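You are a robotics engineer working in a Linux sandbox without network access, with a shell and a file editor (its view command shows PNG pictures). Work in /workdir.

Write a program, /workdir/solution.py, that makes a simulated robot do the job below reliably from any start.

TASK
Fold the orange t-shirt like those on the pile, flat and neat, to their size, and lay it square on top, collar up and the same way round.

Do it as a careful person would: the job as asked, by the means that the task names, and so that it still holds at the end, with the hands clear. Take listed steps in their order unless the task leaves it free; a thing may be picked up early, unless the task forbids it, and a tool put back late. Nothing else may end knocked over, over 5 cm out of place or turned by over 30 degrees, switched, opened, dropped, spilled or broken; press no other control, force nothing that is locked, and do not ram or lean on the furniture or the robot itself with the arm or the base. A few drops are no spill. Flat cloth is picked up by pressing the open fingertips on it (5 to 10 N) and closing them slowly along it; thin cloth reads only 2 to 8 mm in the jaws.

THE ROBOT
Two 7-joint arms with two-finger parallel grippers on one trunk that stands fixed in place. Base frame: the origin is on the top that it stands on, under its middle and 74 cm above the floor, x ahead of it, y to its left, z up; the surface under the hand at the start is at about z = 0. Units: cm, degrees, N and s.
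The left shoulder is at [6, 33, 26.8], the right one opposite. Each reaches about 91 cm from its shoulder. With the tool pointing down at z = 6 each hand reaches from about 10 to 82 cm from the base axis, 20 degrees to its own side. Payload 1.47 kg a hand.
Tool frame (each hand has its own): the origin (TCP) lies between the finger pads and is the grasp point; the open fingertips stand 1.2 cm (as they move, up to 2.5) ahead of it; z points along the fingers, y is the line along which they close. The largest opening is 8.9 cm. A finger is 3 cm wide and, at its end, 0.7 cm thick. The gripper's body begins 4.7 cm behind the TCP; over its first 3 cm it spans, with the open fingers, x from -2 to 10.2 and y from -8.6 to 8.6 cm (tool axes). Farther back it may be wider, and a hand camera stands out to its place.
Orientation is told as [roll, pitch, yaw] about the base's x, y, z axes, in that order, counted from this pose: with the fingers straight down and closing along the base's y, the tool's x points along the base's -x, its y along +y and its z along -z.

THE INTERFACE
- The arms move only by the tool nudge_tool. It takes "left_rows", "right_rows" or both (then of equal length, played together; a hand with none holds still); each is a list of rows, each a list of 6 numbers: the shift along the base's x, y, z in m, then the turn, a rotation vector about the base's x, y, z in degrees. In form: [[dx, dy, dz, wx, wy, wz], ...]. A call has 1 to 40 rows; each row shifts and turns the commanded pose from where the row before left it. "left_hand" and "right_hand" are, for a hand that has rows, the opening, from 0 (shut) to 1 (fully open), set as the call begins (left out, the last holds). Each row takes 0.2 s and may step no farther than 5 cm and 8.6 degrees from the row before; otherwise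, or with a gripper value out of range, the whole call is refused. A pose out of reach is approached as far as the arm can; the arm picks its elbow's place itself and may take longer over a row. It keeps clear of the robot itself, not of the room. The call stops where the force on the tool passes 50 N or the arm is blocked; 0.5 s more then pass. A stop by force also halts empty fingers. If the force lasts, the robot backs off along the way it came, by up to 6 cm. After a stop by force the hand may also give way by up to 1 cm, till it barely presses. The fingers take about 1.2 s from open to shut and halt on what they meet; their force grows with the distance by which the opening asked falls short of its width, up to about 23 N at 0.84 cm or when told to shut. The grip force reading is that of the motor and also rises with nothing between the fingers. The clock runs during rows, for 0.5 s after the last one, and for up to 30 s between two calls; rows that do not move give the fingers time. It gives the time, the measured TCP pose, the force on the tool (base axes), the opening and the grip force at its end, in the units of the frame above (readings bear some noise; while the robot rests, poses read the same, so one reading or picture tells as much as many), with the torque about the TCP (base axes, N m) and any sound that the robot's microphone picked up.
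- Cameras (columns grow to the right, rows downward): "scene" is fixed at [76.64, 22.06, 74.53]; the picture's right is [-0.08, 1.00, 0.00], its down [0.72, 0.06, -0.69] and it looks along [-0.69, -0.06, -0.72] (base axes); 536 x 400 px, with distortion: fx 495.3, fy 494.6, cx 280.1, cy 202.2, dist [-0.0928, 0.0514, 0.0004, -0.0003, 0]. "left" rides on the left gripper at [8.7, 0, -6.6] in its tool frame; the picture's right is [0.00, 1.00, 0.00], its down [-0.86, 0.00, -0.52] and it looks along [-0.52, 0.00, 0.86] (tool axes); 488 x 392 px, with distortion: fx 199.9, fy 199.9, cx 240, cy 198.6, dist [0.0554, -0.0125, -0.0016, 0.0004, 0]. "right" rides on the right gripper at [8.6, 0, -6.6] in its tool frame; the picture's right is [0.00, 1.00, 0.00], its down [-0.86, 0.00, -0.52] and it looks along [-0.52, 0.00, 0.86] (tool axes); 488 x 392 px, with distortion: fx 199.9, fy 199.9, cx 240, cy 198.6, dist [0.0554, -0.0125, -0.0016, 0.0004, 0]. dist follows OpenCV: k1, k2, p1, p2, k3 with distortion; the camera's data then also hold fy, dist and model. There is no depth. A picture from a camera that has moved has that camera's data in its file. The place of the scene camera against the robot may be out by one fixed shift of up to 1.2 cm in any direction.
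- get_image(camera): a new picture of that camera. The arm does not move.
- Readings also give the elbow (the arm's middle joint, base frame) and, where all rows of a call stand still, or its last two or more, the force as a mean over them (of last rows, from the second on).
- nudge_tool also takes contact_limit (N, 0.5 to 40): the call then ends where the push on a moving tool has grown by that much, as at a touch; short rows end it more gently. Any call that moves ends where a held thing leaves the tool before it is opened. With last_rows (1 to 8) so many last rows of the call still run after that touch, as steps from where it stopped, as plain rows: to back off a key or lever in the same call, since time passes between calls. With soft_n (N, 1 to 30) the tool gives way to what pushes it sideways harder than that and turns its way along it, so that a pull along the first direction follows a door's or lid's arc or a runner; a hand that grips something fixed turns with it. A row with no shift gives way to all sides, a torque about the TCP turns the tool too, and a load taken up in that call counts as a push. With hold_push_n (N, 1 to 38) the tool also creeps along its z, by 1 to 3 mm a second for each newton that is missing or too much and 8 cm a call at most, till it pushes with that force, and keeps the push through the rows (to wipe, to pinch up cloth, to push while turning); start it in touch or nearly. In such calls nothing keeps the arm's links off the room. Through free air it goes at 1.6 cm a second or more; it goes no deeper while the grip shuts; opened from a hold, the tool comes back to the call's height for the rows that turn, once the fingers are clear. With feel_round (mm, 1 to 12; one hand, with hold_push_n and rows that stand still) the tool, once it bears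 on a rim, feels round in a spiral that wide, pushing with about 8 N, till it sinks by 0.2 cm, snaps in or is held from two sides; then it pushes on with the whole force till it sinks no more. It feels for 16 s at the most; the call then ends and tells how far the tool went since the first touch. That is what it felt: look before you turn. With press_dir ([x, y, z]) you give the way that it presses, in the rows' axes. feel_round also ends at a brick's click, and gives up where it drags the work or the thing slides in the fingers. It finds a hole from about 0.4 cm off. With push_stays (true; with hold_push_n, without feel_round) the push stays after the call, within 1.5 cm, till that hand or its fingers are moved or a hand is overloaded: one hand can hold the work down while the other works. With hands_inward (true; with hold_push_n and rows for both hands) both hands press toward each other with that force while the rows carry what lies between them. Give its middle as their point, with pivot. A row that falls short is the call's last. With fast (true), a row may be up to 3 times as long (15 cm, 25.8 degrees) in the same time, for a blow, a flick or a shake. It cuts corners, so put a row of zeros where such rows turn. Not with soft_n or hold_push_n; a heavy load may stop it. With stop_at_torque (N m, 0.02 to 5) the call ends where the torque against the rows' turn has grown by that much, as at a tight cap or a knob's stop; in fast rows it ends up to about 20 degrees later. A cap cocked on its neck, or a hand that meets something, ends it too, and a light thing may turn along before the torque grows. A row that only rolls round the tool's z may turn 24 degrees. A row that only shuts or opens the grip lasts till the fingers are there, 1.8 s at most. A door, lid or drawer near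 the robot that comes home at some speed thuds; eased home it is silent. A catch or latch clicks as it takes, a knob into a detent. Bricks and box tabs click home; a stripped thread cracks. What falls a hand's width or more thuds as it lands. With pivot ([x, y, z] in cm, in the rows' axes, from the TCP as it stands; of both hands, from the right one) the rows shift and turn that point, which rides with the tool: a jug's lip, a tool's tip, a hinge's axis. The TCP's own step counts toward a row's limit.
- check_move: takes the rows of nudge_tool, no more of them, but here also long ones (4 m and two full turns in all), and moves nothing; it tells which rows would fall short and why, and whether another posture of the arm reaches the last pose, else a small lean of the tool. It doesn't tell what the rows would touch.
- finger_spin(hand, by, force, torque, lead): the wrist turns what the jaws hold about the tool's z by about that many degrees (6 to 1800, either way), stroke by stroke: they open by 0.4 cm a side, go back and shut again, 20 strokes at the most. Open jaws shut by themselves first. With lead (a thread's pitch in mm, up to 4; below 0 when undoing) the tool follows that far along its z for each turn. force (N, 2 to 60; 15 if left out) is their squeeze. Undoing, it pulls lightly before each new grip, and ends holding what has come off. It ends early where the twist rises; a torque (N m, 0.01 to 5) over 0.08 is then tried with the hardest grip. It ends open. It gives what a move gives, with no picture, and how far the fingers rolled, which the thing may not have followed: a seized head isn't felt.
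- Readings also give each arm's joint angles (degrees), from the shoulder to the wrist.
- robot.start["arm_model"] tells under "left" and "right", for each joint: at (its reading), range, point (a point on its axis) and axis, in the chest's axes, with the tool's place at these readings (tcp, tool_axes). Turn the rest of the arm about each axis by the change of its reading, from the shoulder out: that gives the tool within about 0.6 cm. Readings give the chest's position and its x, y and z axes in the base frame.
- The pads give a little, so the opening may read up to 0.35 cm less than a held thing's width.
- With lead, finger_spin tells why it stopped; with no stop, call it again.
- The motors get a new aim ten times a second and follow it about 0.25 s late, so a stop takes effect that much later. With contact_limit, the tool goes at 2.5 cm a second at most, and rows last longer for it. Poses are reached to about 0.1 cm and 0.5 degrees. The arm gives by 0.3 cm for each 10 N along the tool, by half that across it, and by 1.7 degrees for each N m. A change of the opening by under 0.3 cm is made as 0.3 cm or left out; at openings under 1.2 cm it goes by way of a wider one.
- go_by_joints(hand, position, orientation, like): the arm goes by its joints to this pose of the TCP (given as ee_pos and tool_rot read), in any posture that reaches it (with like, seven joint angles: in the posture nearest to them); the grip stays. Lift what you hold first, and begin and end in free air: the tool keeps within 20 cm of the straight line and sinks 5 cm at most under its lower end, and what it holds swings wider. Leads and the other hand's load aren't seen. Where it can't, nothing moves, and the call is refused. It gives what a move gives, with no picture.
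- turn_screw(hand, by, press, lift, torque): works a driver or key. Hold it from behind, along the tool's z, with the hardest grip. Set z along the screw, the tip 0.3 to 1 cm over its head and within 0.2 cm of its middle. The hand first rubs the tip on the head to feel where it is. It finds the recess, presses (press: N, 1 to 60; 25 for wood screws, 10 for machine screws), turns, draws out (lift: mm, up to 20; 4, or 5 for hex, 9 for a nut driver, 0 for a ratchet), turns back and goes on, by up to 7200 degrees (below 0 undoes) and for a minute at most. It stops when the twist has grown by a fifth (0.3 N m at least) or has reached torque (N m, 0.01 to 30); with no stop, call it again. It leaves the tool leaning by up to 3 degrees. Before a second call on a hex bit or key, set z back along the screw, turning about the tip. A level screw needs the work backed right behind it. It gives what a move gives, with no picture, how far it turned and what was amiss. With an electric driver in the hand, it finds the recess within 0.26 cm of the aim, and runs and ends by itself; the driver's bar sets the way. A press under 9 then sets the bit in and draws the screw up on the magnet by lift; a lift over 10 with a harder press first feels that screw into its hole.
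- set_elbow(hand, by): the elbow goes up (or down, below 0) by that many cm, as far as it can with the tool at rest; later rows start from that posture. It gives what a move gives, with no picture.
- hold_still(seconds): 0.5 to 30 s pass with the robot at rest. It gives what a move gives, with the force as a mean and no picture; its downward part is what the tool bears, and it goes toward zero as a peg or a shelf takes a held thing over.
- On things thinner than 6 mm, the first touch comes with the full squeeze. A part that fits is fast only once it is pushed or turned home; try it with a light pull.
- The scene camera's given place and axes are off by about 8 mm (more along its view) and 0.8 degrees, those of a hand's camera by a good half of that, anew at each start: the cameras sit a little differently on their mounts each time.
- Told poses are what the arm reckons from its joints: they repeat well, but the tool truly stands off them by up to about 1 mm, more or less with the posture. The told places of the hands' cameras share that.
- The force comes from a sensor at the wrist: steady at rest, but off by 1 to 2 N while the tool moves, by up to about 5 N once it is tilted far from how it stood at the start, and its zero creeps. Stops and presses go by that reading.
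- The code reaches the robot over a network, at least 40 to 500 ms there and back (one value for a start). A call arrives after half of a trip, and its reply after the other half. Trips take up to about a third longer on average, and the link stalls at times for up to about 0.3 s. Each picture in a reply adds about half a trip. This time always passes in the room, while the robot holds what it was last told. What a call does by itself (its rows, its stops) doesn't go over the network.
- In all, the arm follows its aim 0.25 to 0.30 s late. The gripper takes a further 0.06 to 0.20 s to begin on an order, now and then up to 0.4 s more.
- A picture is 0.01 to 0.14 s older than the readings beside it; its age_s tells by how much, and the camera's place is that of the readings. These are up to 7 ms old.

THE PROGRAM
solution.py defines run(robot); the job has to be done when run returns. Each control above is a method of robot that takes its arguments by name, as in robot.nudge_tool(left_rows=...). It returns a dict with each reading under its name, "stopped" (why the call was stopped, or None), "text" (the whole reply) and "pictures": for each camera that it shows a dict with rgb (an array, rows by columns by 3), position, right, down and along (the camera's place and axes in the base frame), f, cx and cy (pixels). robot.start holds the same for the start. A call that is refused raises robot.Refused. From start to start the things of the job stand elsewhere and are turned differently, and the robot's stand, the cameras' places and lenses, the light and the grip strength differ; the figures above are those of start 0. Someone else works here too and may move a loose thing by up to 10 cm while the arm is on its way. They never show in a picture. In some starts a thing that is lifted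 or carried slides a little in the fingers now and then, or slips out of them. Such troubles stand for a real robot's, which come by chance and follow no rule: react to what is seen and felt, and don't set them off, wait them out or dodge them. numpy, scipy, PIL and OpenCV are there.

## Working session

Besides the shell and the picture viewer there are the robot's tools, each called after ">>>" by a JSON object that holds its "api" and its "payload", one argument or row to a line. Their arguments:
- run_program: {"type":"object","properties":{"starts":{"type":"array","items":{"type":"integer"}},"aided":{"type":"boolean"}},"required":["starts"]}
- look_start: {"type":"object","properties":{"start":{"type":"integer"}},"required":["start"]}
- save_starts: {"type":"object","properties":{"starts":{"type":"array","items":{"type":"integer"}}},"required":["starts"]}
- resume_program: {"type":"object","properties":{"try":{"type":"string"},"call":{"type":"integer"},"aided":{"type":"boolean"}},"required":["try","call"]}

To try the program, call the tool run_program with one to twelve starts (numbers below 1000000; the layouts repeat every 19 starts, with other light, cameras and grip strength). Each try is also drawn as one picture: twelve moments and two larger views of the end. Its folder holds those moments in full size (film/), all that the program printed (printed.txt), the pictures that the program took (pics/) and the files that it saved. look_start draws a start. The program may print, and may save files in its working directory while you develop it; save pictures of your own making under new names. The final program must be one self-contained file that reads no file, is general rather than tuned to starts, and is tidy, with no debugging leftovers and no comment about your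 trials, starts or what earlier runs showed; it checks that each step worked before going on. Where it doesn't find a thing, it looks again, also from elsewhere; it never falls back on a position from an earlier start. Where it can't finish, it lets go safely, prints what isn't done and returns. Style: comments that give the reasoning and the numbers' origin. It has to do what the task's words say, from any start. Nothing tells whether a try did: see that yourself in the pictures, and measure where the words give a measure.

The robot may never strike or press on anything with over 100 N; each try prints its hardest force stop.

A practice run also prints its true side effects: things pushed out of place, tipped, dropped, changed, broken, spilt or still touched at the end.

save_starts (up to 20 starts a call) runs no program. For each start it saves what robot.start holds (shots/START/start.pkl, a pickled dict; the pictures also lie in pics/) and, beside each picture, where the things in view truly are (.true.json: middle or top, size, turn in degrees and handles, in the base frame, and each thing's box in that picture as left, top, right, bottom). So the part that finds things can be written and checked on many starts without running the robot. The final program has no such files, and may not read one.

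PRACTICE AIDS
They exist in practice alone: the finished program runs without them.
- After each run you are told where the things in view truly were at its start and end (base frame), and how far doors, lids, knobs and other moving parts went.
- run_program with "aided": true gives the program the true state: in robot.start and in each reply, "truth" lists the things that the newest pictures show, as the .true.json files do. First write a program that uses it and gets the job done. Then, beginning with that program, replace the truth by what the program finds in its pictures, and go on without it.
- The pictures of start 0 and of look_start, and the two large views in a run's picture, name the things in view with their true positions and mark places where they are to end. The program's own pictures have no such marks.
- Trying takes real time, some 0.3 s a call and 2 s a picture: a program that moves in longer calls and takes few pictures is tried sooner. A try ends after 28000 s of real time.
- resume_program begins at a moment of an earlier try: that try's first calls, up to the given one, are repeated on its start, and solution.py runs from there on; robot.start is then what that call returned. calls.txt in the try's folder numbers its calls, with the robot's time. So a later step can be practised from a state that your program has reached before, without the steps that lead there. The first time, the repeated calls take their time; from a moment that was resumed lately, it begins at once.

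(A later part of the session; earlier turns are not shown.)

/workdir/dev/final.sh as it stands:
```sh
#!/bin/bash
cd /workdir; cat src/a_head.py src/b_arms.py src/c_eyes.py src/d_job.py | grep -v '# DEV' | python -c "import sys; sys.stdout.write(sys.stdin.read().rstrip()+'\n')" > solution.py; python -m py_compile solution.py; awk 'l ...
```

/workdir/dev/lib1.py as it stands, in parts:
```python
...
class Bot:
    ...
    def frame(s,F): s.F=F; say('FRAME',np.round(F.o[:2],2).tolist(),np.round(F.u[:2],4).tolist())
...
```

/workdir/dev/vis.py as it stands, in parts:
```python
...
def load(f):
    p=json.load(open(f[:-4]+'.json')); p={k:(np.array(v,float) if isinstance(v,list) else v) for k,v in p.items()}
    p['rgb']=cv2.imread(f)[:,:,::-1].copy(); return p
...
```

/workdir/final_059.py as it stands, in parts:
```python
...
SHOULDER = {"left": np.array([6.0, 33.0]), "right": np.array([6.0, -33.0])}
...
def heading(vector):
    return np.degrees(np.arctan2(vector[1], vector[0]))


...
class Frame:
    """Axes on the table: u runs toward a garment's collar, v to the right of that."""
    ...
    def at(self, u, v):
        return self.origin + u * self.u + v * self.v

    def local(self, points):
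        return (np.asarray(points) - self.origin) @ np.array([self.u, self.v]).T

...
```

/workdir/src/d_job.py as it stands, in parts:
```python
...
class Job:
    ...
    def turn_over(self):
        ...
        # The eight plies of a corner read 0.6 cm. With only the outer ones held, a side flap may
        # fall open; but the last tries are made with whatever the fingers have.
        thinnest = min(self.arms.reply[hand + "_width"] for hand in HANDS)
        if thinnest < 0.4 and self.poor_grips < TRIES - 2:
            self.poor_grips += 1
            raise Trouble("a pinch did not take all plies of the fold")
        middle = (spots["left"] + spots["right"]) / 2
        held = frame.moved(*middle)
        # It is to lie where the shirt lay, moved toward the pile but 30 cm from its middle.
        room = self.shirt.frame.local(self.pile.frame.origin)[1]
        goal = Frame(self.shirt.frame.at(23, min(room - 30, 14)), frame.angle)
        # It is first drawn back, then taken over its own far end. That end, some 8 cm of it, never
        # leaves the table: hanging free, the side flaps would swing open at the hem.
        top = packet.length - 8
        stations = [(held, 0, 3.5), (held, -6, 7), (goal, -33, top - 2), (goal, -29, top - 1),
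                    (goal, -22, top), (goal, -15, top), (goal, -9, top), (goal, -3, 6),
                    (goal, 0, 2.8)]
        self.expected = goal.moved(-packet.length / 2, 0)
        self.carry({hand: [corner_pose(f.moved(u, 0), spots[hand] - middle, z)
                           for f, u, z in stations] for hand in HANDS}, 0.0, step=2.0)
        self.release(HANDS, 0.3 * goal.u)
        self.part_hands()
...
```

View /workdir/tmp/a.png

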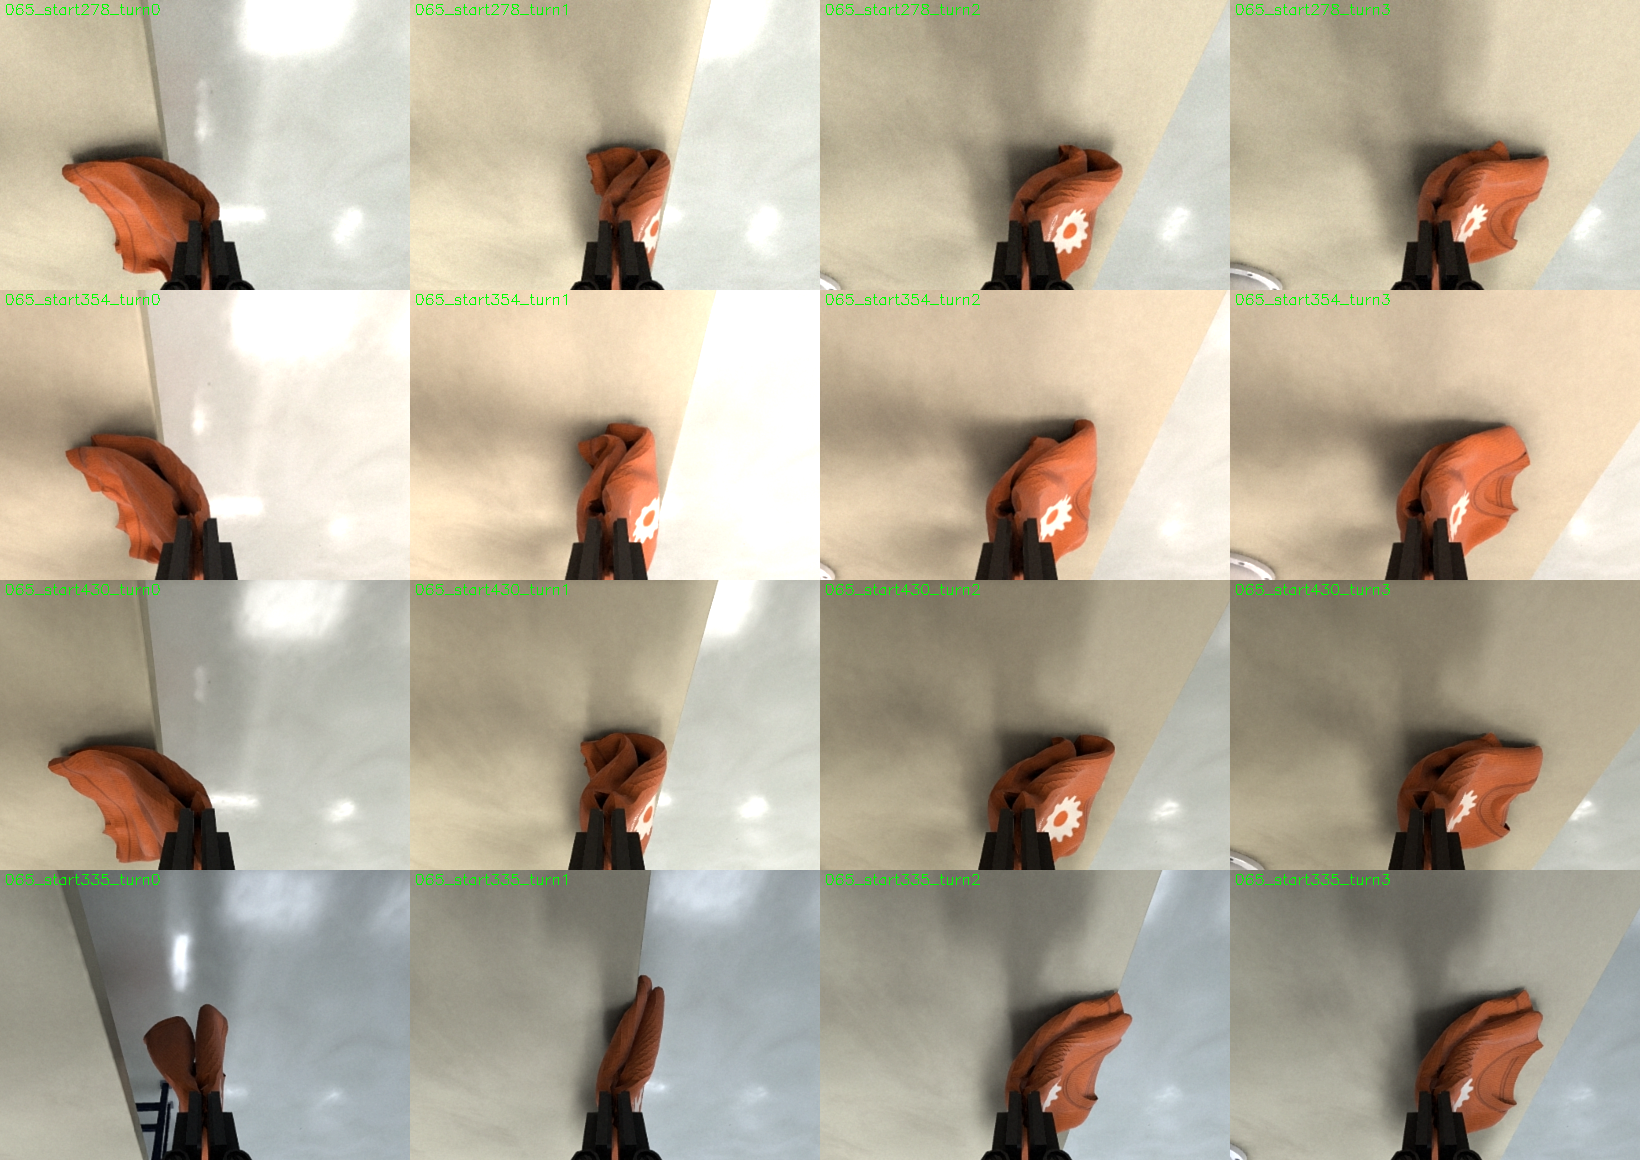

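```bash
cd /workdir && python - <<'E'
import pickle,glob,numpy as np,json
exec(open('/workdir/final_059.py').read())
seen={}
for d in glob.glob('shots/*'):
    st=int(d.split('/')[1]); T=json.load(open(d+'/pics/000_right.true.json'))
    T=T if isinstance(T,list) else T.get('things',T)
    S=[t for t in T if t['name']=='orange t-shirt']
    if S:
        C=np.array(S[0]['corners'])[:,:2]; C=C[np.argsort(C[:,1]-C[:,0])[:2]]; seen[st%19]=C[np.argsort(-C[:,0])]
LAY=np.array([[65.9,45.1,124],[66.7,46,110],[63.5,45,133],[68.2,40.9,116],[59.7,40.7,109],[61.9,43.8,107],[63.3,38.9,104],[63,44.6,155],[65.7,46.2,125],[64.7,41.3,147],[63.7,42.6,116],[64.2,40.9,108],[65,47.5,145],[59.8,35,167],[64.7,44.4,146],[62.2,41.4,167],[63.7,44.5,152],[60.5,44.2,143],[64.7,46.8,128]])
for k in sorted(seen):
    C=seen[k]; F=Frame(C[:2].mean(0),heading(C[0]-C[1])+90); sh=F.local(SHOULDER['left']); room=F.local(LAY[k,:2])[1]; gv=min(room-30,14)
    d=lambda p:(50.5-(p[0]-p[1]))/2**.5
    print('L%-2d ang %.0f shoulder u %.1f v %5.1f gv %4.1f | gap at v-9,v+9: %4.1f %4.1f | now: grip from shoulder %.1f d %.1f | 27: %.1f d %.1f | 25: %.1f'%(k,F.angle,*sh,gv,d(F.at(0,gv-9)),d(F.at(0,gv+9)),np.hypot(sh[0]-25,sh[1]-gv),d(F.at(23,gv)),np.hypot(25,sh[1]-gv),d(F.at(sh[0]-27,gv)),np.hypot(23,sh[1]-gv)))
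E
sed -n '/^HALF/,/top3/p' runs/065_start354/log.txt | cut -c1-150 | head -50
```

```text
L0  ang 138 shoulder u 49.7 v  -3.4 gv 14.0 | gap at v-9,v+9:  5.6  6.6 | now: grip from shoulder 30.2 d 29.1 | 27: 30.4 d 28.8 | 25: 28.8
L1  ang 143 shoulder u 51.2 v   0.2 gv 14.0 | gap at v-9,v+9:  4.7  7.1 | now: grip from shoulder 29.6 d 28.7 | 27: 28.5 d 29.9 | 25: 26.8
L2  ang 140 shoulder u 50.6 v  -1.9 gv 14.0 | gap at v-9,v+9:  5.1  6.8 | now: grip from shoulder 30.1 d 28.8 | 27: 29.6 d 29.4 | 25: 28.0
L3  ang 138 shoulder u 52.4 v  -5.3 gv 12.1 | gap at v-9,v+9:  3.0  4.0 | now: grip from shoulder 32.4 d 26.5 | 27: 30.4 d 28.8 | 25: 28.8
L4  ang 127 shoulder u 51.2 v  -6.9 gv 10.5 | gap at v-9,v+9:  3.0  0.6 | now: grip from shoulder 31.4 d 24.6 | 27: 30.4 d 25.8 | 25: 28.8
L5  ang 135 shoulder u 48.8 v -10.0 gv  7.2 | gap at v-9,v+9:  6.0  6.0 | now: grip from shoulder 29.3 d 29.0 | 27: 30.3 d 27.8 | 25: 28.7
L6  ang 139 shoulder u 50.1 v  -0.9 gv 11.2 | gap at v-9,v+9:  5.0  6.2 | now: grip from shoulder 27.9 d 28.6 | 27: 27.8 d 28.7 | 25: 26.0
L7  ang 146 shoulder u 50.4 v  -0.9 gv 10.8 | gap at v-9,v+9:  5.8  9.2 | now: grip from shoulder 27.9 d 30.1 | 27: 27.6 d 30.4 | 25: 25.8
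L8  ang 133 shoulder u 52.8 v  -8.5 gv 14.0 | gap at v-9,v+9:  1.6  0.9 | now: grip from shoulder 35.8 d 24.2 | 27: 33.6 d 27.0 | 25: 32.2
L9  ang 137 shoulder u 53.3 v  -3.3 gv 12.7 | gap at v-9,v+9:  1.8  2.4 | now: grip from shoulder 32.5 d 25.1 | 27: 29.7 d 28.4 | 25: 28.0
L10 ang 140 shoulder u 52.9 v  -4.1 gv 10.2 | gap at v-9,v+9:  2.6  4.2 | now: grip from shoulder 31.4 d 26.3 | 27: 28.8 d 29.2 | 25: 27.1
L11 ang 138 shoulder u 50.8 v  -3.3 gv 11.4 | gap at v-9,v+9:  4.4  5.4 | now: grip from shoulder 29.7 d 27.8 | 27: 29.0 d 28.7 | 25: 27.3
L12 ang 134 shoulder u 54.0 v  -5.1 gv 14.0 | gap at v-9,v+9:  0.7  0.6 | now: grip from shoulder 34.7 d 23.6 | 27: 31.5 d 27.6 | 25: 29.9
L13 ang 136 shoulder u 50.1 v  -1.5 gv  7.2 | gap at v-9,v+9:  4.7  5.0 | now: grip from shoulder 26.6 d 27.9 | 27: 26.5 d 28.0 | 25: 24.6
L14 ang 136 shoulder u 51.8 v  -3.9 gv 14.0 | gap at v-9,v+9:  3.1  3.3 | now: grip from shoulder 32.3 d 26.2 | 27: 30.7 d 28.0 | 25: 29.1
L15 ang 138 shoulder u 52.1 v   0.8 gv 14.0 | gap at v-9,v+9:  3.1  4.2 | now: grip from shoulder 30.2 d 26.6 | 27: 28.3 d 28.7 | 25: 26.5
L16 ang 130 shoulder u 52.0 v -10.8 gv 10.6 | gap at v-9,v+9:  2.0  0.5 | now: grip from shoulder 34.5 d 24.1 | 27: 32.9 d 26.1 | 25: 31.4
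L17 ang 141 shoulder u 50.3 v  -2.3 gv 10.5 | gap at v-9,v+9:  5.2  7.2 | now: grip from shoulder 28.4 d 29.1 | 27: 28.1 d 29.4 | 25: 26.3
L18 ang 137 shoulder u 51.2 v  -3.0 gv 14.0 | gap at v-9,v+9:  4.0  4.8 | now: grip from shoulder 31.2 d 27.4 | 27: 30.2 d 28.5 | 25: 28.6
HALF [1.0, 7.3] [0.88, -7.3]
[63] t=113.7 real=545 {'right_rows': 12, 'right_hand': 2.8} 
     r [42.4, -6.7, 14.1, -134.7, 4.4, 4.3] F [0.2, 0.0, 0.3] w 2.85 g 0.0 q [26, -4, 8, 134, 2, 44, -11]
[64] t=116.7 real=549 {'left_rows': 12, 'left_hand': 2.8} 
     l [58.2, 9.5, 11.0, -134.1, 0.1, 0.1] F [-0.3, 0.1, -0.4] w 2.81 g 0.0 q [28, 24, -5, 99, 2, 55, 68]
[65] t=117.9 real=550 {'left_rows': 3, 'left_hand': 2.8, 'right_rows': 3, 'right_hand': 2.8} 
     l [52.5, 3.7, 3.2, -134.5, -4.4, -4.2] F [0.1, -0.1, 0.1] w 2.81 g 0.1 q [30, 29, 0, 107, 8, 45, 69]
     r [42.3, -6.8, 3.2, -134.2, 4.3, 4.2] F [-0.1, 0.0, 0.2] w 2.85 g 0.1 q [26, 9, 8, 139, -1, 25, -9]
[66] pic left hover
share left 0.85
[67] pic right hover
share right 1.0
[68] t=118.9 real=556 {'left_rows': 1, 'right_rows': 1} 
     l [52.5, 3.7, 1.3, -134.5, -4.3, -4.4] F [0.5, -0.3, -0.3] w 2.81 g 0.0 q [30, 31, 0, 107, 8, 43, 69]
     r [42.4, -6.8, 1.2, -134.3, 3.9, 4.4] F [0.0, 0.1, 0.5] w 2.85 g 0.0 q [26, 13, 8, 139, -1, 22, -9]
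[69] t=120.7 real=570 {'hold_push_n': 6, 'left_rows': 6, 'right_rows': 6} 
     l [52.5, 3.6, 0.3, -134.5, -4.3, -4.2] F [-0.7, 1.3, 6.8] w 2.85 g 1.5 q [30, 32, 0, 107, 8, 42, 69]
     r [42.5, -6.7, 0.3, -134.2, 4.0, 4.5] F [-1.0, -1.1, 4.7] w 2.85 g 0.6 q [26, 15, 8, 138, -1, 20, -9]
[70] t=122.3 real=583 {'hold_push_n': 6, 'left_rows': 2, 'left_hand': 0.0, 'right_rows': 2, 'right_hand': 0.0} 
     l [52.5, 3.6, 0.3, -134.6, -4.3, -4.8] F [-1.0, 1.1, 6.9] w 0.34 g 28.1 q [30, 32, 0, 107, 9, 41, 68]
     r [42.6, -6.6, 0.3, -134.1, 4.0, 4.7] F [-1.3, 0.3, 5.3] w 0.27 g 27.7 q [26, 15, 8, 138, -1, 20, -9]
[71] t=123.1 real=589 {'left_rows': 1, 'right_rows': 1} 
     l [52.5, 3.6, 0.3, -134.6, -4.3, -4.8] F [-1.2, 1.3, 6.9] w 0.34 g 27.5 q [30, 32, 0, 107, 9, 41, 68]
     r [42.6, -6.6, 0.3, -134.1, 4.0, 4.7] F [-1.2, 0.5, 5.2] w 0.27 g 28.3 q [26, 15, 8, 138, -1, 20, -9]
PINCH [0.34, 0.27]
[72] t=126.0 real=609 {'left_rows': 11, 'right_rows': 11} 
     l [41.5, 15.1, 13.9, -134.8, -20.1, 7.9] F [0.6, -0.9, -1.1] w 0.34 g 28.0 q [28, 9, -2, 114, 2, 77, 70]
     r [30.6, 4.0, 14.0, -134.8, -7.8, 20.0] F [0.6, 0.5, 0.1] w 0.27 g 27.3 q [28, -6, 19, 138, 32, 42, -20]
[73] t=128.6 real=634 {'left_rows': 10, 'right_rows': 10} 
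     l [30.3, 26.1, 3.3, -134.2, -35.1, 21.5] F [1.3, -0.9, -1.2] w 0.34 g 27.7 q [26, 14, -4, 133, -5, 72, 71]
     r [19.5, 15.2, 3.4, -134.5, -22.1, 34.6] F [0.2, 0.2, 0.4] w 0.23 g 27.7 q [35, 19, 30, 134, 76, 26, -53]
[74] t=130.2 real=652 {'left_rows': 1, 'left_hand': 5.0, 'right_rows': 1, 'right_hand': 5.0} 
     l [30.3, 26.1, 3.3, -134.2, -35.1, 21.5] F [1.6, -0.4, -1.3] w 4.98 g 0.0 q [26, 14, -4, 133, -5, 72, 71]
     r [19.5, 15.2, 3.3, -134.4, -22.0, 34.7] F [-0.4, -0.1, 0.5] w 4.98 g 0.0 q [35, 19, 30, 134, 76, 25, -53]
[75] t=135.0 real=672 {'left_rows': 21, 'right_rows': 21} 
     l [29.2, 27.1, 7.9, -133.9, -35.4, 21.6] F [2.0, 0.0, -1.4] w 4.98 g 0.1 q [25, 6, -3, 135, -6, 79, 70]
     r [18.4, 16.1, 7.9, -134.4, -22.2, 34.4] F [-0.1, -0.1, 0.4] w 4.98 g 0.0 q [35, 12, 31, 135, 70, 29, -42]
[76] t=137.0 real=674 {'left_rows': 7, 'right_rows': 7} 
     l [39.1, 25.9, 13.1, -133.9, -2.4, 0.5] F [0.3, -0.1, -0.8] w 4.98 g 0.1 q [21, -18, -8, 147, -3, 53, 61]
     r [20.0, 6.2, 13.0, -134.6, 0.1, 0.3] F [0.2, 0.3, 0.2] w 4.98 g 0.0 q [38, -5, 31, 135, 3, 49, 22]
[77] t=139.2 real=678 {'left_rows': 8, 'left_hand': 8.9, 'right_rows': 8, 'right_hand': 8.9} 
     l [60.0, 44.0, 19.9, -134.1, -0.4, -0.2] F [0.2, -0.2, -0.2] w 8.85 g 0.0 q [7, 17, -21, 97, 6, 67, 29]
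     r [19.9, 6.3, 14.0, -134.5, 0.1, 0.3] F [0.0, 0.0, 0.0] w 8.89 g 0.0 q [38, -6, 31, 134, 4, 51, 21]
[78] t=140.5 real=679 {'hand': 'left'} 
     l [60.0, 44.0, 19.9, -134.1, -0.3, -0.1] F [0.2, -0.2, -0.4] w 8.85 g 0.0 q [-11, 15, 0, 97, 0, 67, 34]
[79] t=143.6 real=682 {'right_rows': 12, 'right_hand': 8.9} 
     r [33.2, 12.4, 33.0, -224.4, 10.4, -10.4] F [0.2, 0.0, 0.1] w 8.89 g 0.2 q [42, 17, 29, 76, -21, 94, 115]
[80] pic right top2
[81] t=146.8 real=686 {'right_rows': 12, 'right_hand': 8.9} 
     r [25.6, 16.0, 21.0, -134.6, 10.4, 10.7] F [-0.1, 0.0, 0.6] w 8.89 g 0.0 q [34, 0, 36, 119, -9, 46, 30]
```

```bash
cd /workdir && python - <<'E'
p='src/d_job.py'; s=open(p).read()
old='''        # It is to lie where the shirt lay, moved toward the pile but 30 cm from its middle.
        room = self.shirt.frame.local(self.pile.frame.origin)[1]
        goal = Frame(self.shirt.frame.at(23, min(room - 30, 14)), frame.angle)
        # It is first drawn back, then taken over its own far end. That end, some 8 cm of it, never
        # leaves the table: hanging free, the side flaps would swing open at the hem.
'''
new='''        # It is first drawn back, then taken over its own far end. That end, some 8 cm of it, must
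        # never leave the table: hanging free, the side flaps would swing open at the hem. The
        # table ends close behind the hem, so the turn ends as far in as the left hand can stand
        # upright, 26 cm from its arm's foot; and toward the pile, but 30 cm from its middle.
        foot, pile = self.shirt.frame.local([SHOULDER["left"], self.pile.frame.origin])
        goal = Frame(self.shirt.frame.at(foot[0] - 26, min(pile[1] - 30, 14)), frame.angle)
'''
assert old in s; open(p,'w').write(s.replace(old,new))
E
dev/final.sh; diff final_059.py solution.py; python - <<'E'
import random,glob
random.seed(66)
used={int(d.split('start')[1]) for d in glob.glob('/workdir/runs/*_start*')}|{int(d.split('/')[-1]) for d in glob.glob('/workdir/shots/*')}
def pick(L):
    while True:
        n=random.randrange(1000,52000)*19+L
        if n not in used: used.add(n); return n
print([pick(L) for L in (12,13,12,4,12,8,12,16,12,6,12,7)])
print([pick(L) for L in (0,1,2,3,5,9,10,11,14,15,17,18)])
print([pick(L) for L in random.sample(range(19),12)])
E
```

```text
1063 solution.py
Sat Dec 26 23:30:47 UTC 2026
905,909c905,910
<         # It is to lie where the shirt lay, moved toward the pile but 30 cm from its middle.
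<         room = self.shirt.frame.local(self.pile.frame.origin)[1]
<         goal = Frame(self.shirt.frame.at(23, min(room - 30, 14)), frame.angle)
<         # It is first drawn back, then taken over its own far end. That end, some 8 cm of it, never
<         # leaves the table: hanging free, the side flaps would swing open at the hem.
---
>         # It is first drawn back, then taken over its own far end. That end, some 8 cm of it, must
>         # never leave the table: hanging free, the side flaps would swing open at the hem. The
>         # table ends close behind the hem, so the turn ends as far in as the left hand can stand
>         # upright, 26 cm from its arm's foot; and toward the pile, but 30 cm from its middle.
>         foot, pile = self.shirt.frame.local([SHOULDER["left"], self.pile.frame.origin])
>         goal = Frame(self.shirt.frame.at(foot[0] - 26, min(pile[1] - 30, 14)), frame.angle)
[107172, 407487, 560151, 325626, 573964, 385138, 337870, 716848, 137534, 945769, 635258, 248394]
[602414, 669694, 178317, 910616, 105531, 908627, 471476, 925691, 227235, 526296, 925716, 896723]
[785018, 274870, 851599, 415514, 771014, 620375, 400465, 269653, 381499, 105631, 267250, 961882]
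```

>>> {"api": "run_program", "payload": {
  "starts": [107172,407487,560151,325626,573964,385138,337870,716848,137534,945769,635258,248394],
  "aided": false
}}

```text
start 107172: the program ran to its end; ended at 282 s after 153 calls; force stops 0; side effects: none; picture: runs/066_start107172/film.png
truly, at the start (base frame, cm): orange t-shirt middle [33.0, 12.6, 0.2], its own corners (two of the hem, then the upper outer ends) [[58.2, 8.6, 0.2], [36.7, -12.5, 0.3], [9.5, 3.7, 0.3], [42.3, 36.0, 0.3]], the middle of its top edge [20.4, 25.5, 0.2], 100% lying open; folded orange t-shirt middle [65.0, 47.5, 5.1], turned 55.0 degrees; folded orange t-shirt middle [64.4, 47.7, 3.0], turned 57.0 degrees; folded orange t-shirt middle [64.5, 46.9, 1.0], turned 54.0 degrees
truly, at the end (base frame, cm): orange t-shirt middle [66.0, 46.8, 7.2], its own corners (two of the hem, then the upper outer ends) [[56.3, 48.6, 6.9], [60.8, 55.3, 6.9], [61.8, 44.8, 7.1], [66.9, 50.6, 7.3]], the middle of its top edge [57.9, 53.0, 6.4], 29% lying open; folded orange t-shirt middle [65.0, 47.5, 5.1], turned 55.0 degrees; folded orange t-shirt middle [64.4, 47.7, 3.0], turned 57.0 degrees; folded orange t-shirt middle [64.5, 46.9, 1.0], turned 54.0 degrees
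The shirt lies folded on the pile.

start 407487: the program ran to its end; ended at 261 s after 152 calls; force stops 0; side effects: none; picture: runs/066_start407487/film.png
truly, at the start (base frame, cm): orange t-shirt middle [28.4, 13.6, 0.2], its own corners (two of the hem, then the upper outer ends) [[53.6, 10.2, 0.2], [32.7, -11.5, 0.3], [5.2, 4.0, 0.3], [37.1, 37.2, 0.3]], the middle of its top edge [15.5, 26.1, 0.2], 100% lying open; folded orange t-shirt middle [59.8, 35.0, 5.1], turned 77.0 degrees; folded orange t-shirt middle [59.7, 35.5, 3.0], turned 78.0 degrees; folded orange t-shirt middle [60.1, 34.7, 1.0], turned 75.0 degrees; hard hat middle [43.1, 84.2, 7.0], turned 125.0 degrees
truly, at the end (base frame, cm): orange t-shirt middle [60.1, 34.5, 7.3], its own corners (two of the hem, then the upper outer ends) [[50.5, 32.1, 6.9], [52.0, 41.3, 6.6], [57.5, 30.7, 6.9], [58.4, 38.5, 7.2]], the middle of its top edge [50.3, 36.9, 6.2], 28% lying open; folded orange t-shirt middle [59.8, 35.0, 5.1], turned 77.0 degrees; folded orange t-shirt middle [59.7, 35.5, 3.0], turned 78.0 degrees; folded orange t-shirt middle [60.1, 34.7, 1.0], turned 75.0 degrees
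The shirt lies folded on the pile.

start 560151: the program ran to its end; ended at 333 s after 153 calls; force stops 0; side effects: none; picture: runs/066_start560151/film.png
truly, at the start (base frame, cm): orange t-shirt middle [33.0, 12.6, 0.2], its own corners (two of the hem, then the upper outer ends) [[58.2, 8.6, 0.2], [36.7, -12.5, 0.3], [9.5, 3.7, 0.3], [42.3, 36.0, 0.3]], the middle of its top edge [20.4, 25.5, 0.2], 100% lying open; folded orange t-shirt middle [65.0, 47.5, 5.1], turned 55.0 degrees; folded orange t-shirt middle [64.4, 47.7, 3.0], turned 57.0 degrees; folded orange t-shirt middle [64.5, 46.9, 1.0], turned 54.0 degrees; hard hat middle [46.6, 87.7, 7.0], turned 125.0 degrees
truly, at the end (base frame, cm): orange t-shirt middle [65.9, 46.9, 7.2], its own corners (two of the hem, then the upper outer ends) [[57.6, 47.4, 6.6], [61.7, 55.0, 6.7], [60.8, 45.0, 7.1], [65.2, 52.5, 7.4]], the middle of its top edge [56.9, 53.3, 6.2], 30% lying open; folded orange t-shirt middle [65.0, 47.5, 5.1], turned 55.0 degrees; folded orange t-shirt middle [64.4, 47.7, 3.0], turned 56.0 degrees; folded orange t-shirt middle [64.5, 46.9, 1.0], turned 54.0 degrees
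The shirt lies folded on the pile.

start 325626: the program ran to its end; ended at 274 s after 153 calls; force stops 0; side effects: none; picture: runs/066_start325626/film.png
truly, at the start (base frame, cm): orange t-shirt middle [30.1, 12.8, 0.2], its own corners (two of the hem, then the upper outer ends) [[54.5, 5.7, 0.2], [30.6, -12.6, 0.3], [5.7, 6.9, 0.3], [42.3, 34.9, 0.3]], the middle of its top edge [19.2, 27.1, 0.2], 100% lying open; folded orange t-shirt middle [59.7, 40.7, 5.1], turned 19.0 degrees; folded orange t-shirt middle [60.0, 41.0, 3.0], turned 20.0 degrees; folded orange t-shirt middle [59.7, 40.2, 1.0], turned 17.0 degrees; hard hat middle [43.1, 84.2, 7.0], turned 125.0 degrees
truly, at the end (base frame, cm): orange t-shirt middle [60.1, 40.0, 7.2], its own corners (two of the hem, then the upper outer ends) [[53.3, 47.7, 7.0], [60.7, 50.0, 6.9], [56.5, 40.6, 7.3], [63.6, 43.0, 7.5]], the middle of its top edge [58.2, 49.9, 6.6], 29% lying open; folded orange t-shirt middle [59.7, 40.7, 5.1], turned 19.0 degrees; folded orange t-shirt middle [60.0, 41.0, 3.0], turned 20.0 degrees; folded orange t-shirt middle [59.7, 40.2, 1.0], turned 17.0 degrees
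The shirt lies folded on the pile.

start 573964: the program ran to its end; ended at 320 s after 154 calls; force stops 0; side effects: none; picture: runs/066_start573964/film.png
truly, at the start (base frame, cm): orange t-shirt middle [33.0, 12.6, 0.2], its own corners (two of the hem, then the upper outer ends) [[58.2, 8.6, 0.2], [36.7, -12.5, 0.3], [9.5, 3.7, 0.3], [42.3, 36.0, 0.3]], the middle of its top edge [20.4, 25.5, 0.2], 100% lying open; folded orange t-shirt middle [65.0, 47.5, 5.1], turned 55.0 degrees; folded orange t-shirt middle [64.4, 47.7, 3.0], turned 57.0 degrees; folded orange t-shirt middle [64.5, 46.9, 1.0], turned 54.0 degrees; hard hat middle [46.6, 87.7, 7.0], turned 125.0 degrees
truly, at the end (base frame, cm): orange t-shirt middle [66.2, 47.1, 7.2], its own corners (two of the hem, then the upper outer ends) [[56.7, 48.5, 6.9], [60.9, 55.3, 6.7], [61.4, 45.5, 7.1], [66.3, 52.5, 7.5]], the middle of its top edge [58.1, 53.5, 6.3], 29% lying open; folded orange t-shirt middle [65.0, 47.5, 5.1], turned 55.0 degrees; folded orange t-shirt middle [64.4, 47.7, 3.0], turned 57.0 degrees; folded orange t-shirt middle [64.5, 46.9, 1.0], turned 54.0 degrees
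The shirt lies folded on the pile.

start 385138: the program ran to its end; ended at 309 s after 186 calls; force stops 0; side effects: none; picture: runs/066_start385138/film.png
truly, at the start (base frame, cm): orange t-shirt middle [34.3, 15.1, 0.2], its own corners (two of the hem, then the upper outer ends) [[59.2, 10.4, 0.2], [37.2, -10.1, 0.3], [10.5, 6.8, 0.3], [44.2, 38.2, 0.3]], the middle of its top edge [22.0, 28.3, 0.2], 100% lying open; folded orange t-shirt middle [65.7, 46.2, 5.1], turned 35.0 degrees; folded orange t-shirt middle [65.6, 46.7, 3.0], turned 37.0 degrees; folded orange t-shirt middle [65.5, 45.9, 1.0], turned 34.0 degrees
truly, at the end (base frame, cm): orange t-shirt middle [66.0, 45.4, 7.3], its own corners (two of the hem, then the upper outer ends) [[55.8, 48.6, 6.7], [65.5, 55.0, 6.8], [61.2, 44.8, 6.8], [68.4, 50.3, 7.7]], the middle of its top edge [60.2, 54.4, 6.2], 31% lying open; folded orange t-shirt middle [65.7, 46.2, 5.1], turned 35.0 degrees; folded orange t-shirt middle [65.6, 46.7, 3.0], turned 37.0 degrees; folded orange t-shirt middle [65.5, 45.9, 1.0], turned 34.0 degrees
Trouble: a pinch did not take all plies of the fold.
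Trouble: a pinch did not take all plies of the fold.
The shirt lies folded on the pile.

start 337870: the program ran to its end; ended at 275 s after 152 calls; force stops 0; side effects: none; picture: runs/066_start337870/film.png
truly, at the start (base frame, cm): orange t-shirt middle [33.0, 12.6, 0.2], its own corners (two of the hem, then the upper outer ends) [[58.2, 8.6, 0.2], [36.7, -12.5, 0.3], [9.5, 3.7, 0.3], [42.3, 36.0, 0.3]], the middle of its top edge [20.4, 25.5, 0.2], 100% lying open; folded orange t-shirt middle [65.0, 47.5, 5.1], turned 55.0 degrees; folded orange t-shirt middle [64.4, 47.7, 3.0], turned 57.0 degrees; folded orange t-shirt middle [64.5, 46.9, 1.0], turned 54.0 degrees
truly, at the end (base frame, cm): orange t-shirt middle [65.6, 47.1, 7.3], its own corners (two of the hem, then the upper outer ends) [[56.9, 48.8, 7.0], [61.3, 55.0, 6.8], [60.9, 44.9, 7.0], [65.2, 51.3, 7.3]], the middle of its top edge [57.1, 53.7, 6.2], 28% lying open; folded orange t-shirt middle [65.0, 47.5, 5.1], turned 55.0 degrees; folded orange t-shirt middle [64.4, 47.7, 3.0], turned 57.0 degrees; folded orange t-shirt middle [64.5, 46.9, 1.0], turned 54.0 degrees
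The shirt lies folded on the pile.

start 716848: the program ran to its end; ended at 292 s after 154 calls; force stops 0; side effects: none; picture: runs/066_start716848/film.png
truly, at the start (base frame, cm): orange t-shirt middle [34.7, 16.0, 0.2], its own corners (two of the hem, then the upper outer ends) [[59.4, 10.1, 0.2], [36.4, -9.4, 0.3], [10.6, 8.9, 0.3], [45.7, 38.6, 0.3]], the middle of its top edge [23.1, 29.8, 0.2], 100% lying open; folded orange t-shirt middle [63.7, 44.5, 5.1], turned 62.0 degrees; folded orange t-shirt middle [63.1, 44.6, 3.0], turned 63.0 degrees; folded orange t-shirt middle [63.4, 43.9, 1.0], turned 60.0 degrees
truly, at the end (base frame, cm): orange t-shirt middle [64.8, 43.7, 7.3], its own corners (two of the hem, then the upper outer ends) [[54.8, 44.3, 6.9], [59.4, 51.6, 6.9], [62.5, 41.5, 7.6], [63.9, 46.9, 7.1]], the middle of its top edge [56.1, 49.1, 6.3], 29% lying open; folded orange t-shirt middle [63.7, 44.5, 5.1], turned 62.0 degrees; folded orange t-shirt middle [63.1, 44.6, 3.0], turned 63.0 degrees; folded orange t-shirt middle [63.4, 43.9, 1.0], turned 60.0 degrees
The shirt lies folded on the pile.

start 137534: the program ran to its end; ended at 282 s after 152 calls; force stops 0; side effects: none; picture: runs/066_start137534/film.png
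truly, at the start (base frame, cm): orange t-shirt middle [33.0, 12.6, 0.2], its own corners (two of the hem, then the upper outer ends) [[58.2, 8.6, 0.2], [36.7, -12.5, 0.3], [9.5, 3.7, 0.3], [42.3, 36.0, 0.3]], the middle of its top edge [20.4, 25.5, 0.2], 100% lying open; folded orange t-shirt middle [65.0, 47.5, 5.1], turned 55.0 degrees; folded orange t-shirt middle [64.4, 47.7, 3.0], turned 57.0 degrees
truly, at the end (base frame, cm): orange t-shirt middle [65.8, 47.2, 7.2], its own corners (two of the hem, then the upper outer ends) [[55.6, 48.8, 7.0], [61.6, 57.6, 7.0], [62.5, 45.4, 7.0], [66.2, 51.5, 7.2]], the middle of its top edge [57.4, 52.6, 6.4], 30% lying open; folded orange t-shirt middle [65.0, 47.5, 5.1], turned 55.0 degrees; folded orange t-shirt middle [64.4, 47.7, 3.0], turned 57.0 degrees; folded orange t-shirt middle [64.5, 46.9, 1.0], turned 54.0 degrees
The shirt lies folded on the pile.

start 945769: the program ran to its end; ended at 318 s after 152 calls; force stops 0; side effects: none; picture: runs/066_start945769/film.png
truly, at the start (base frame, cm): orange t-shirt middle [28.9, 14.2, 0.2], its own corners (two of the hem, then the upper outer ends) [[54.3, 12.1, 0.2], [34.5, -10.6, 0.3], [6.2, 3.4, 0.3], [36.3, 38.2, 0.3]], the middle of its top edge [15.3, 26.0, 0.2], 100% lying open; folded orange t-shirt middle [63.3, 38.9, 5.1], turned 14.0 degrees; folded orange t-shirt middle [63.7, 39.1, 3.0], turned 15.0 degrees; folded orange t-shirt middle [63.2, 38.2, 1.0], turned 13.0 degrees; hard hat middle [46.7, 87.7, 7.0], turned 125.0 degrees
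truly, at the end (base frame, cm): orange t-shirt middle [63.0, 38.1, 7.2], its own corners (two of the hem, then the upper outer ends) [[56.7, 45.6, 7.0], [64.6, 47.8, 7.0], [59.5, 38.6, 6.9], [66.2, 42.0, 7.4]], the middle of its top edge [60.8, 48.1, 6.6], 29% lying open; folded orange t-shirt middle [63.3, 38.9, 5.1], turned 14.0 degrees; folded orange t-shirt middle [63.7, 39.1, 3.0], turned 15.0 degrees; folded orange t-shirt middle [63.2, 38.2, 1.0], turned 13.0 degrees
The shirt lies folded on the pile.

start 635258: the program ran to its end; ended at 290 s after 153 calls; force stops 0; side effects: none; picture: runs/066_start635258/film.png
truly, at the start (base frame, cm): orange t-shirt middle [33.0, 12.6, 0.2], its own corners (two of the hem, then the upper outer ends) [[58.2, 8.6, 0.2], [36.7, -12.5, 0.3], [9.5, 3.7, 0.3], [42.3, 36.0, 0.3]], the middle of its top edge [20.4, 25.5, 0.2], 100% lying open; folded orange t-shirt middle [65.0, 47.5, 5.1], turned 55.0 degrees; folded orange t-shirt middle [64.4, 47.7, 3.0], turned 56.0 degrees; folded orange t-shirt middle [64.6, 46.9, 1.0], turned 54.0 degrees; hard hat middle [46.7, 87.7, 7.0], turned 125.0 degrees
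truly, at the end (base frame, cm): orange t-shirt middle [65.3, 47.1, 7.2], its own corners (two of the hem, then the upper outer ends) [[56.2, 48.3, 7.0], [60.5, 56.1, 6.7], [60.2, 46.1, 7.0], [65.4, 50.5, 7.9]], the middle of its top edge [57.4, 53.5, 6.2], 30% lying open; folded orange t-shirt middle [65.0, 47.5, 5.1], turned 55.0 degrees; folded orange t-shirt middle [64.4, 47.7, 3.0], turned 56.0 degrees; folded orange t-shirt middle [64.6, 46.9, 1.0], turned 54.0 degrees
The shirt lies folded on the pile.

start 248394: the program ran to its end; ended at 256 s after 153 calls; force stops 0; side effects: none; picture: runs/066_start248394/film.png
truly, at the start (base frame, cm): orange t-shirt middle [31.2, 16.9, 0.2], its own corners (two of the hem, then the upper outer ends) [[56.6, 17.8, 0.2], [39.6, -7.1, 0.3], [9.9, 3.6, 0.3], [35.9, 41.6, 0.3]], the middle of its top edge [16.3, 27.1, 0.2], 100% lying open; folded orange t-shirt middle [63.0, 44.6, 5.1], turned 65.0 degrees; folded orange t-shirt middle [62.4, 44.7, 3.0], turned 66.0 degrees; folded orange t-shirt middle [62.7, 44.0, 1.0], turned 64.0 degrees; hard hat middle [46.6, 87.7, 7.0], turned 125.0 degrees
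truly, at the end (base frame, cm): orange t-shirt middle [63.8, 44.2, 7.2], its own corners (two of the hem, then the upper outer ends) [[53.3, 44.7, 6.9], [56.7, 52.1, 6.9], [59.7, 41.5, 7.1], [63.4, 48.9, 7.5]], the middle of its top edge [55.0, 48.4, 6.9], 28% lying open; folded orange t-shirt middle [63.0, 44.6, 5.1], turned 65.0 degrees; folded orange t-shirt middle [62.4, 44.7, 3.0], turned 66.0 degrees; folded orange t-shirt middle [62.7, 44.0, 1.0], turned 64.0 degrees
The shirt lies folded on the pile.
```

```bash
cd /workdir && cp solution.py final_066.py && python dev/fin.py tmp/b.png 066 && python dev/g34.py tmp/a.png 'list(range(19))' 066
```

```text
 107172 u -10.4 10.1 v -9.0 9.3 turn -3 print [ 0.4 -0.3] height 2.4 collar 9.7 fill 0.89 left pics 23
 137534 u -10.2 10.4 v -9.5 9.7 turn -2 print [ 0.6 -0.4] height 2.2 collar 9.8 fill 0.90 left pics 23
 248394 u -9.9 10.2 v -9.3 9.1 turn -2 print [0.3 0.1] height 2.4 collar 9.9 fill 0.88 left pics 23
 325626 u -9.9 10.7 v -8.9 9.9 turn -4 print [0.6 0.2] height 2.6 collar 9.7 fill 0.87 left pics 23
 337870 u -10.0 10.8 v -8.8 9.0 turn -3 print [ 1.4 -0.2] height 2.5 collar 9.3 fill 0.90 left pics 23
 385138 u -10.2 10.7 v -9.9 9.0 turn -2 print [ 1.5 -0.2] height 2.7 collar 9.6 fill 0.89 left pics 25
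 407487 u -9.5 10.7 v -9.6 7.9 turn 0 print [ 0.9 -0.3] height 2.5 collar 9.6 fill 0.88 left pics 23
 560151 u -10.5 10.7 v -9.1 9.2 turn -0 print [1.4 0. ] height 2.3 collar 9.5 fill 0.90 left pics 23
 573964 u -10.4 9.9 v -8.5 9.5 turn -2 print [0.5 0.7] height 2.3 collar 9.6 fill 0.88 left pics 23
 635258 u -9.7 10.7 v -9.2 9.8 turn -3 print [ 1.1 -0.2] height 2.6 collar 9.6 fill 0.88 left pics 23
 716848 u -10.9 10.2 v -9.2 9.0 turn -3 print [ 0.5 -0.4] height 2.7 collar 9.6 fill 0.91 left pics 23
 945769 u -9.9 10.4 v -9.4 8.3 turn 0 print [ 0.6 -0.8] height 2.7 collar 9.5 fill 0.89 left pics 23
```

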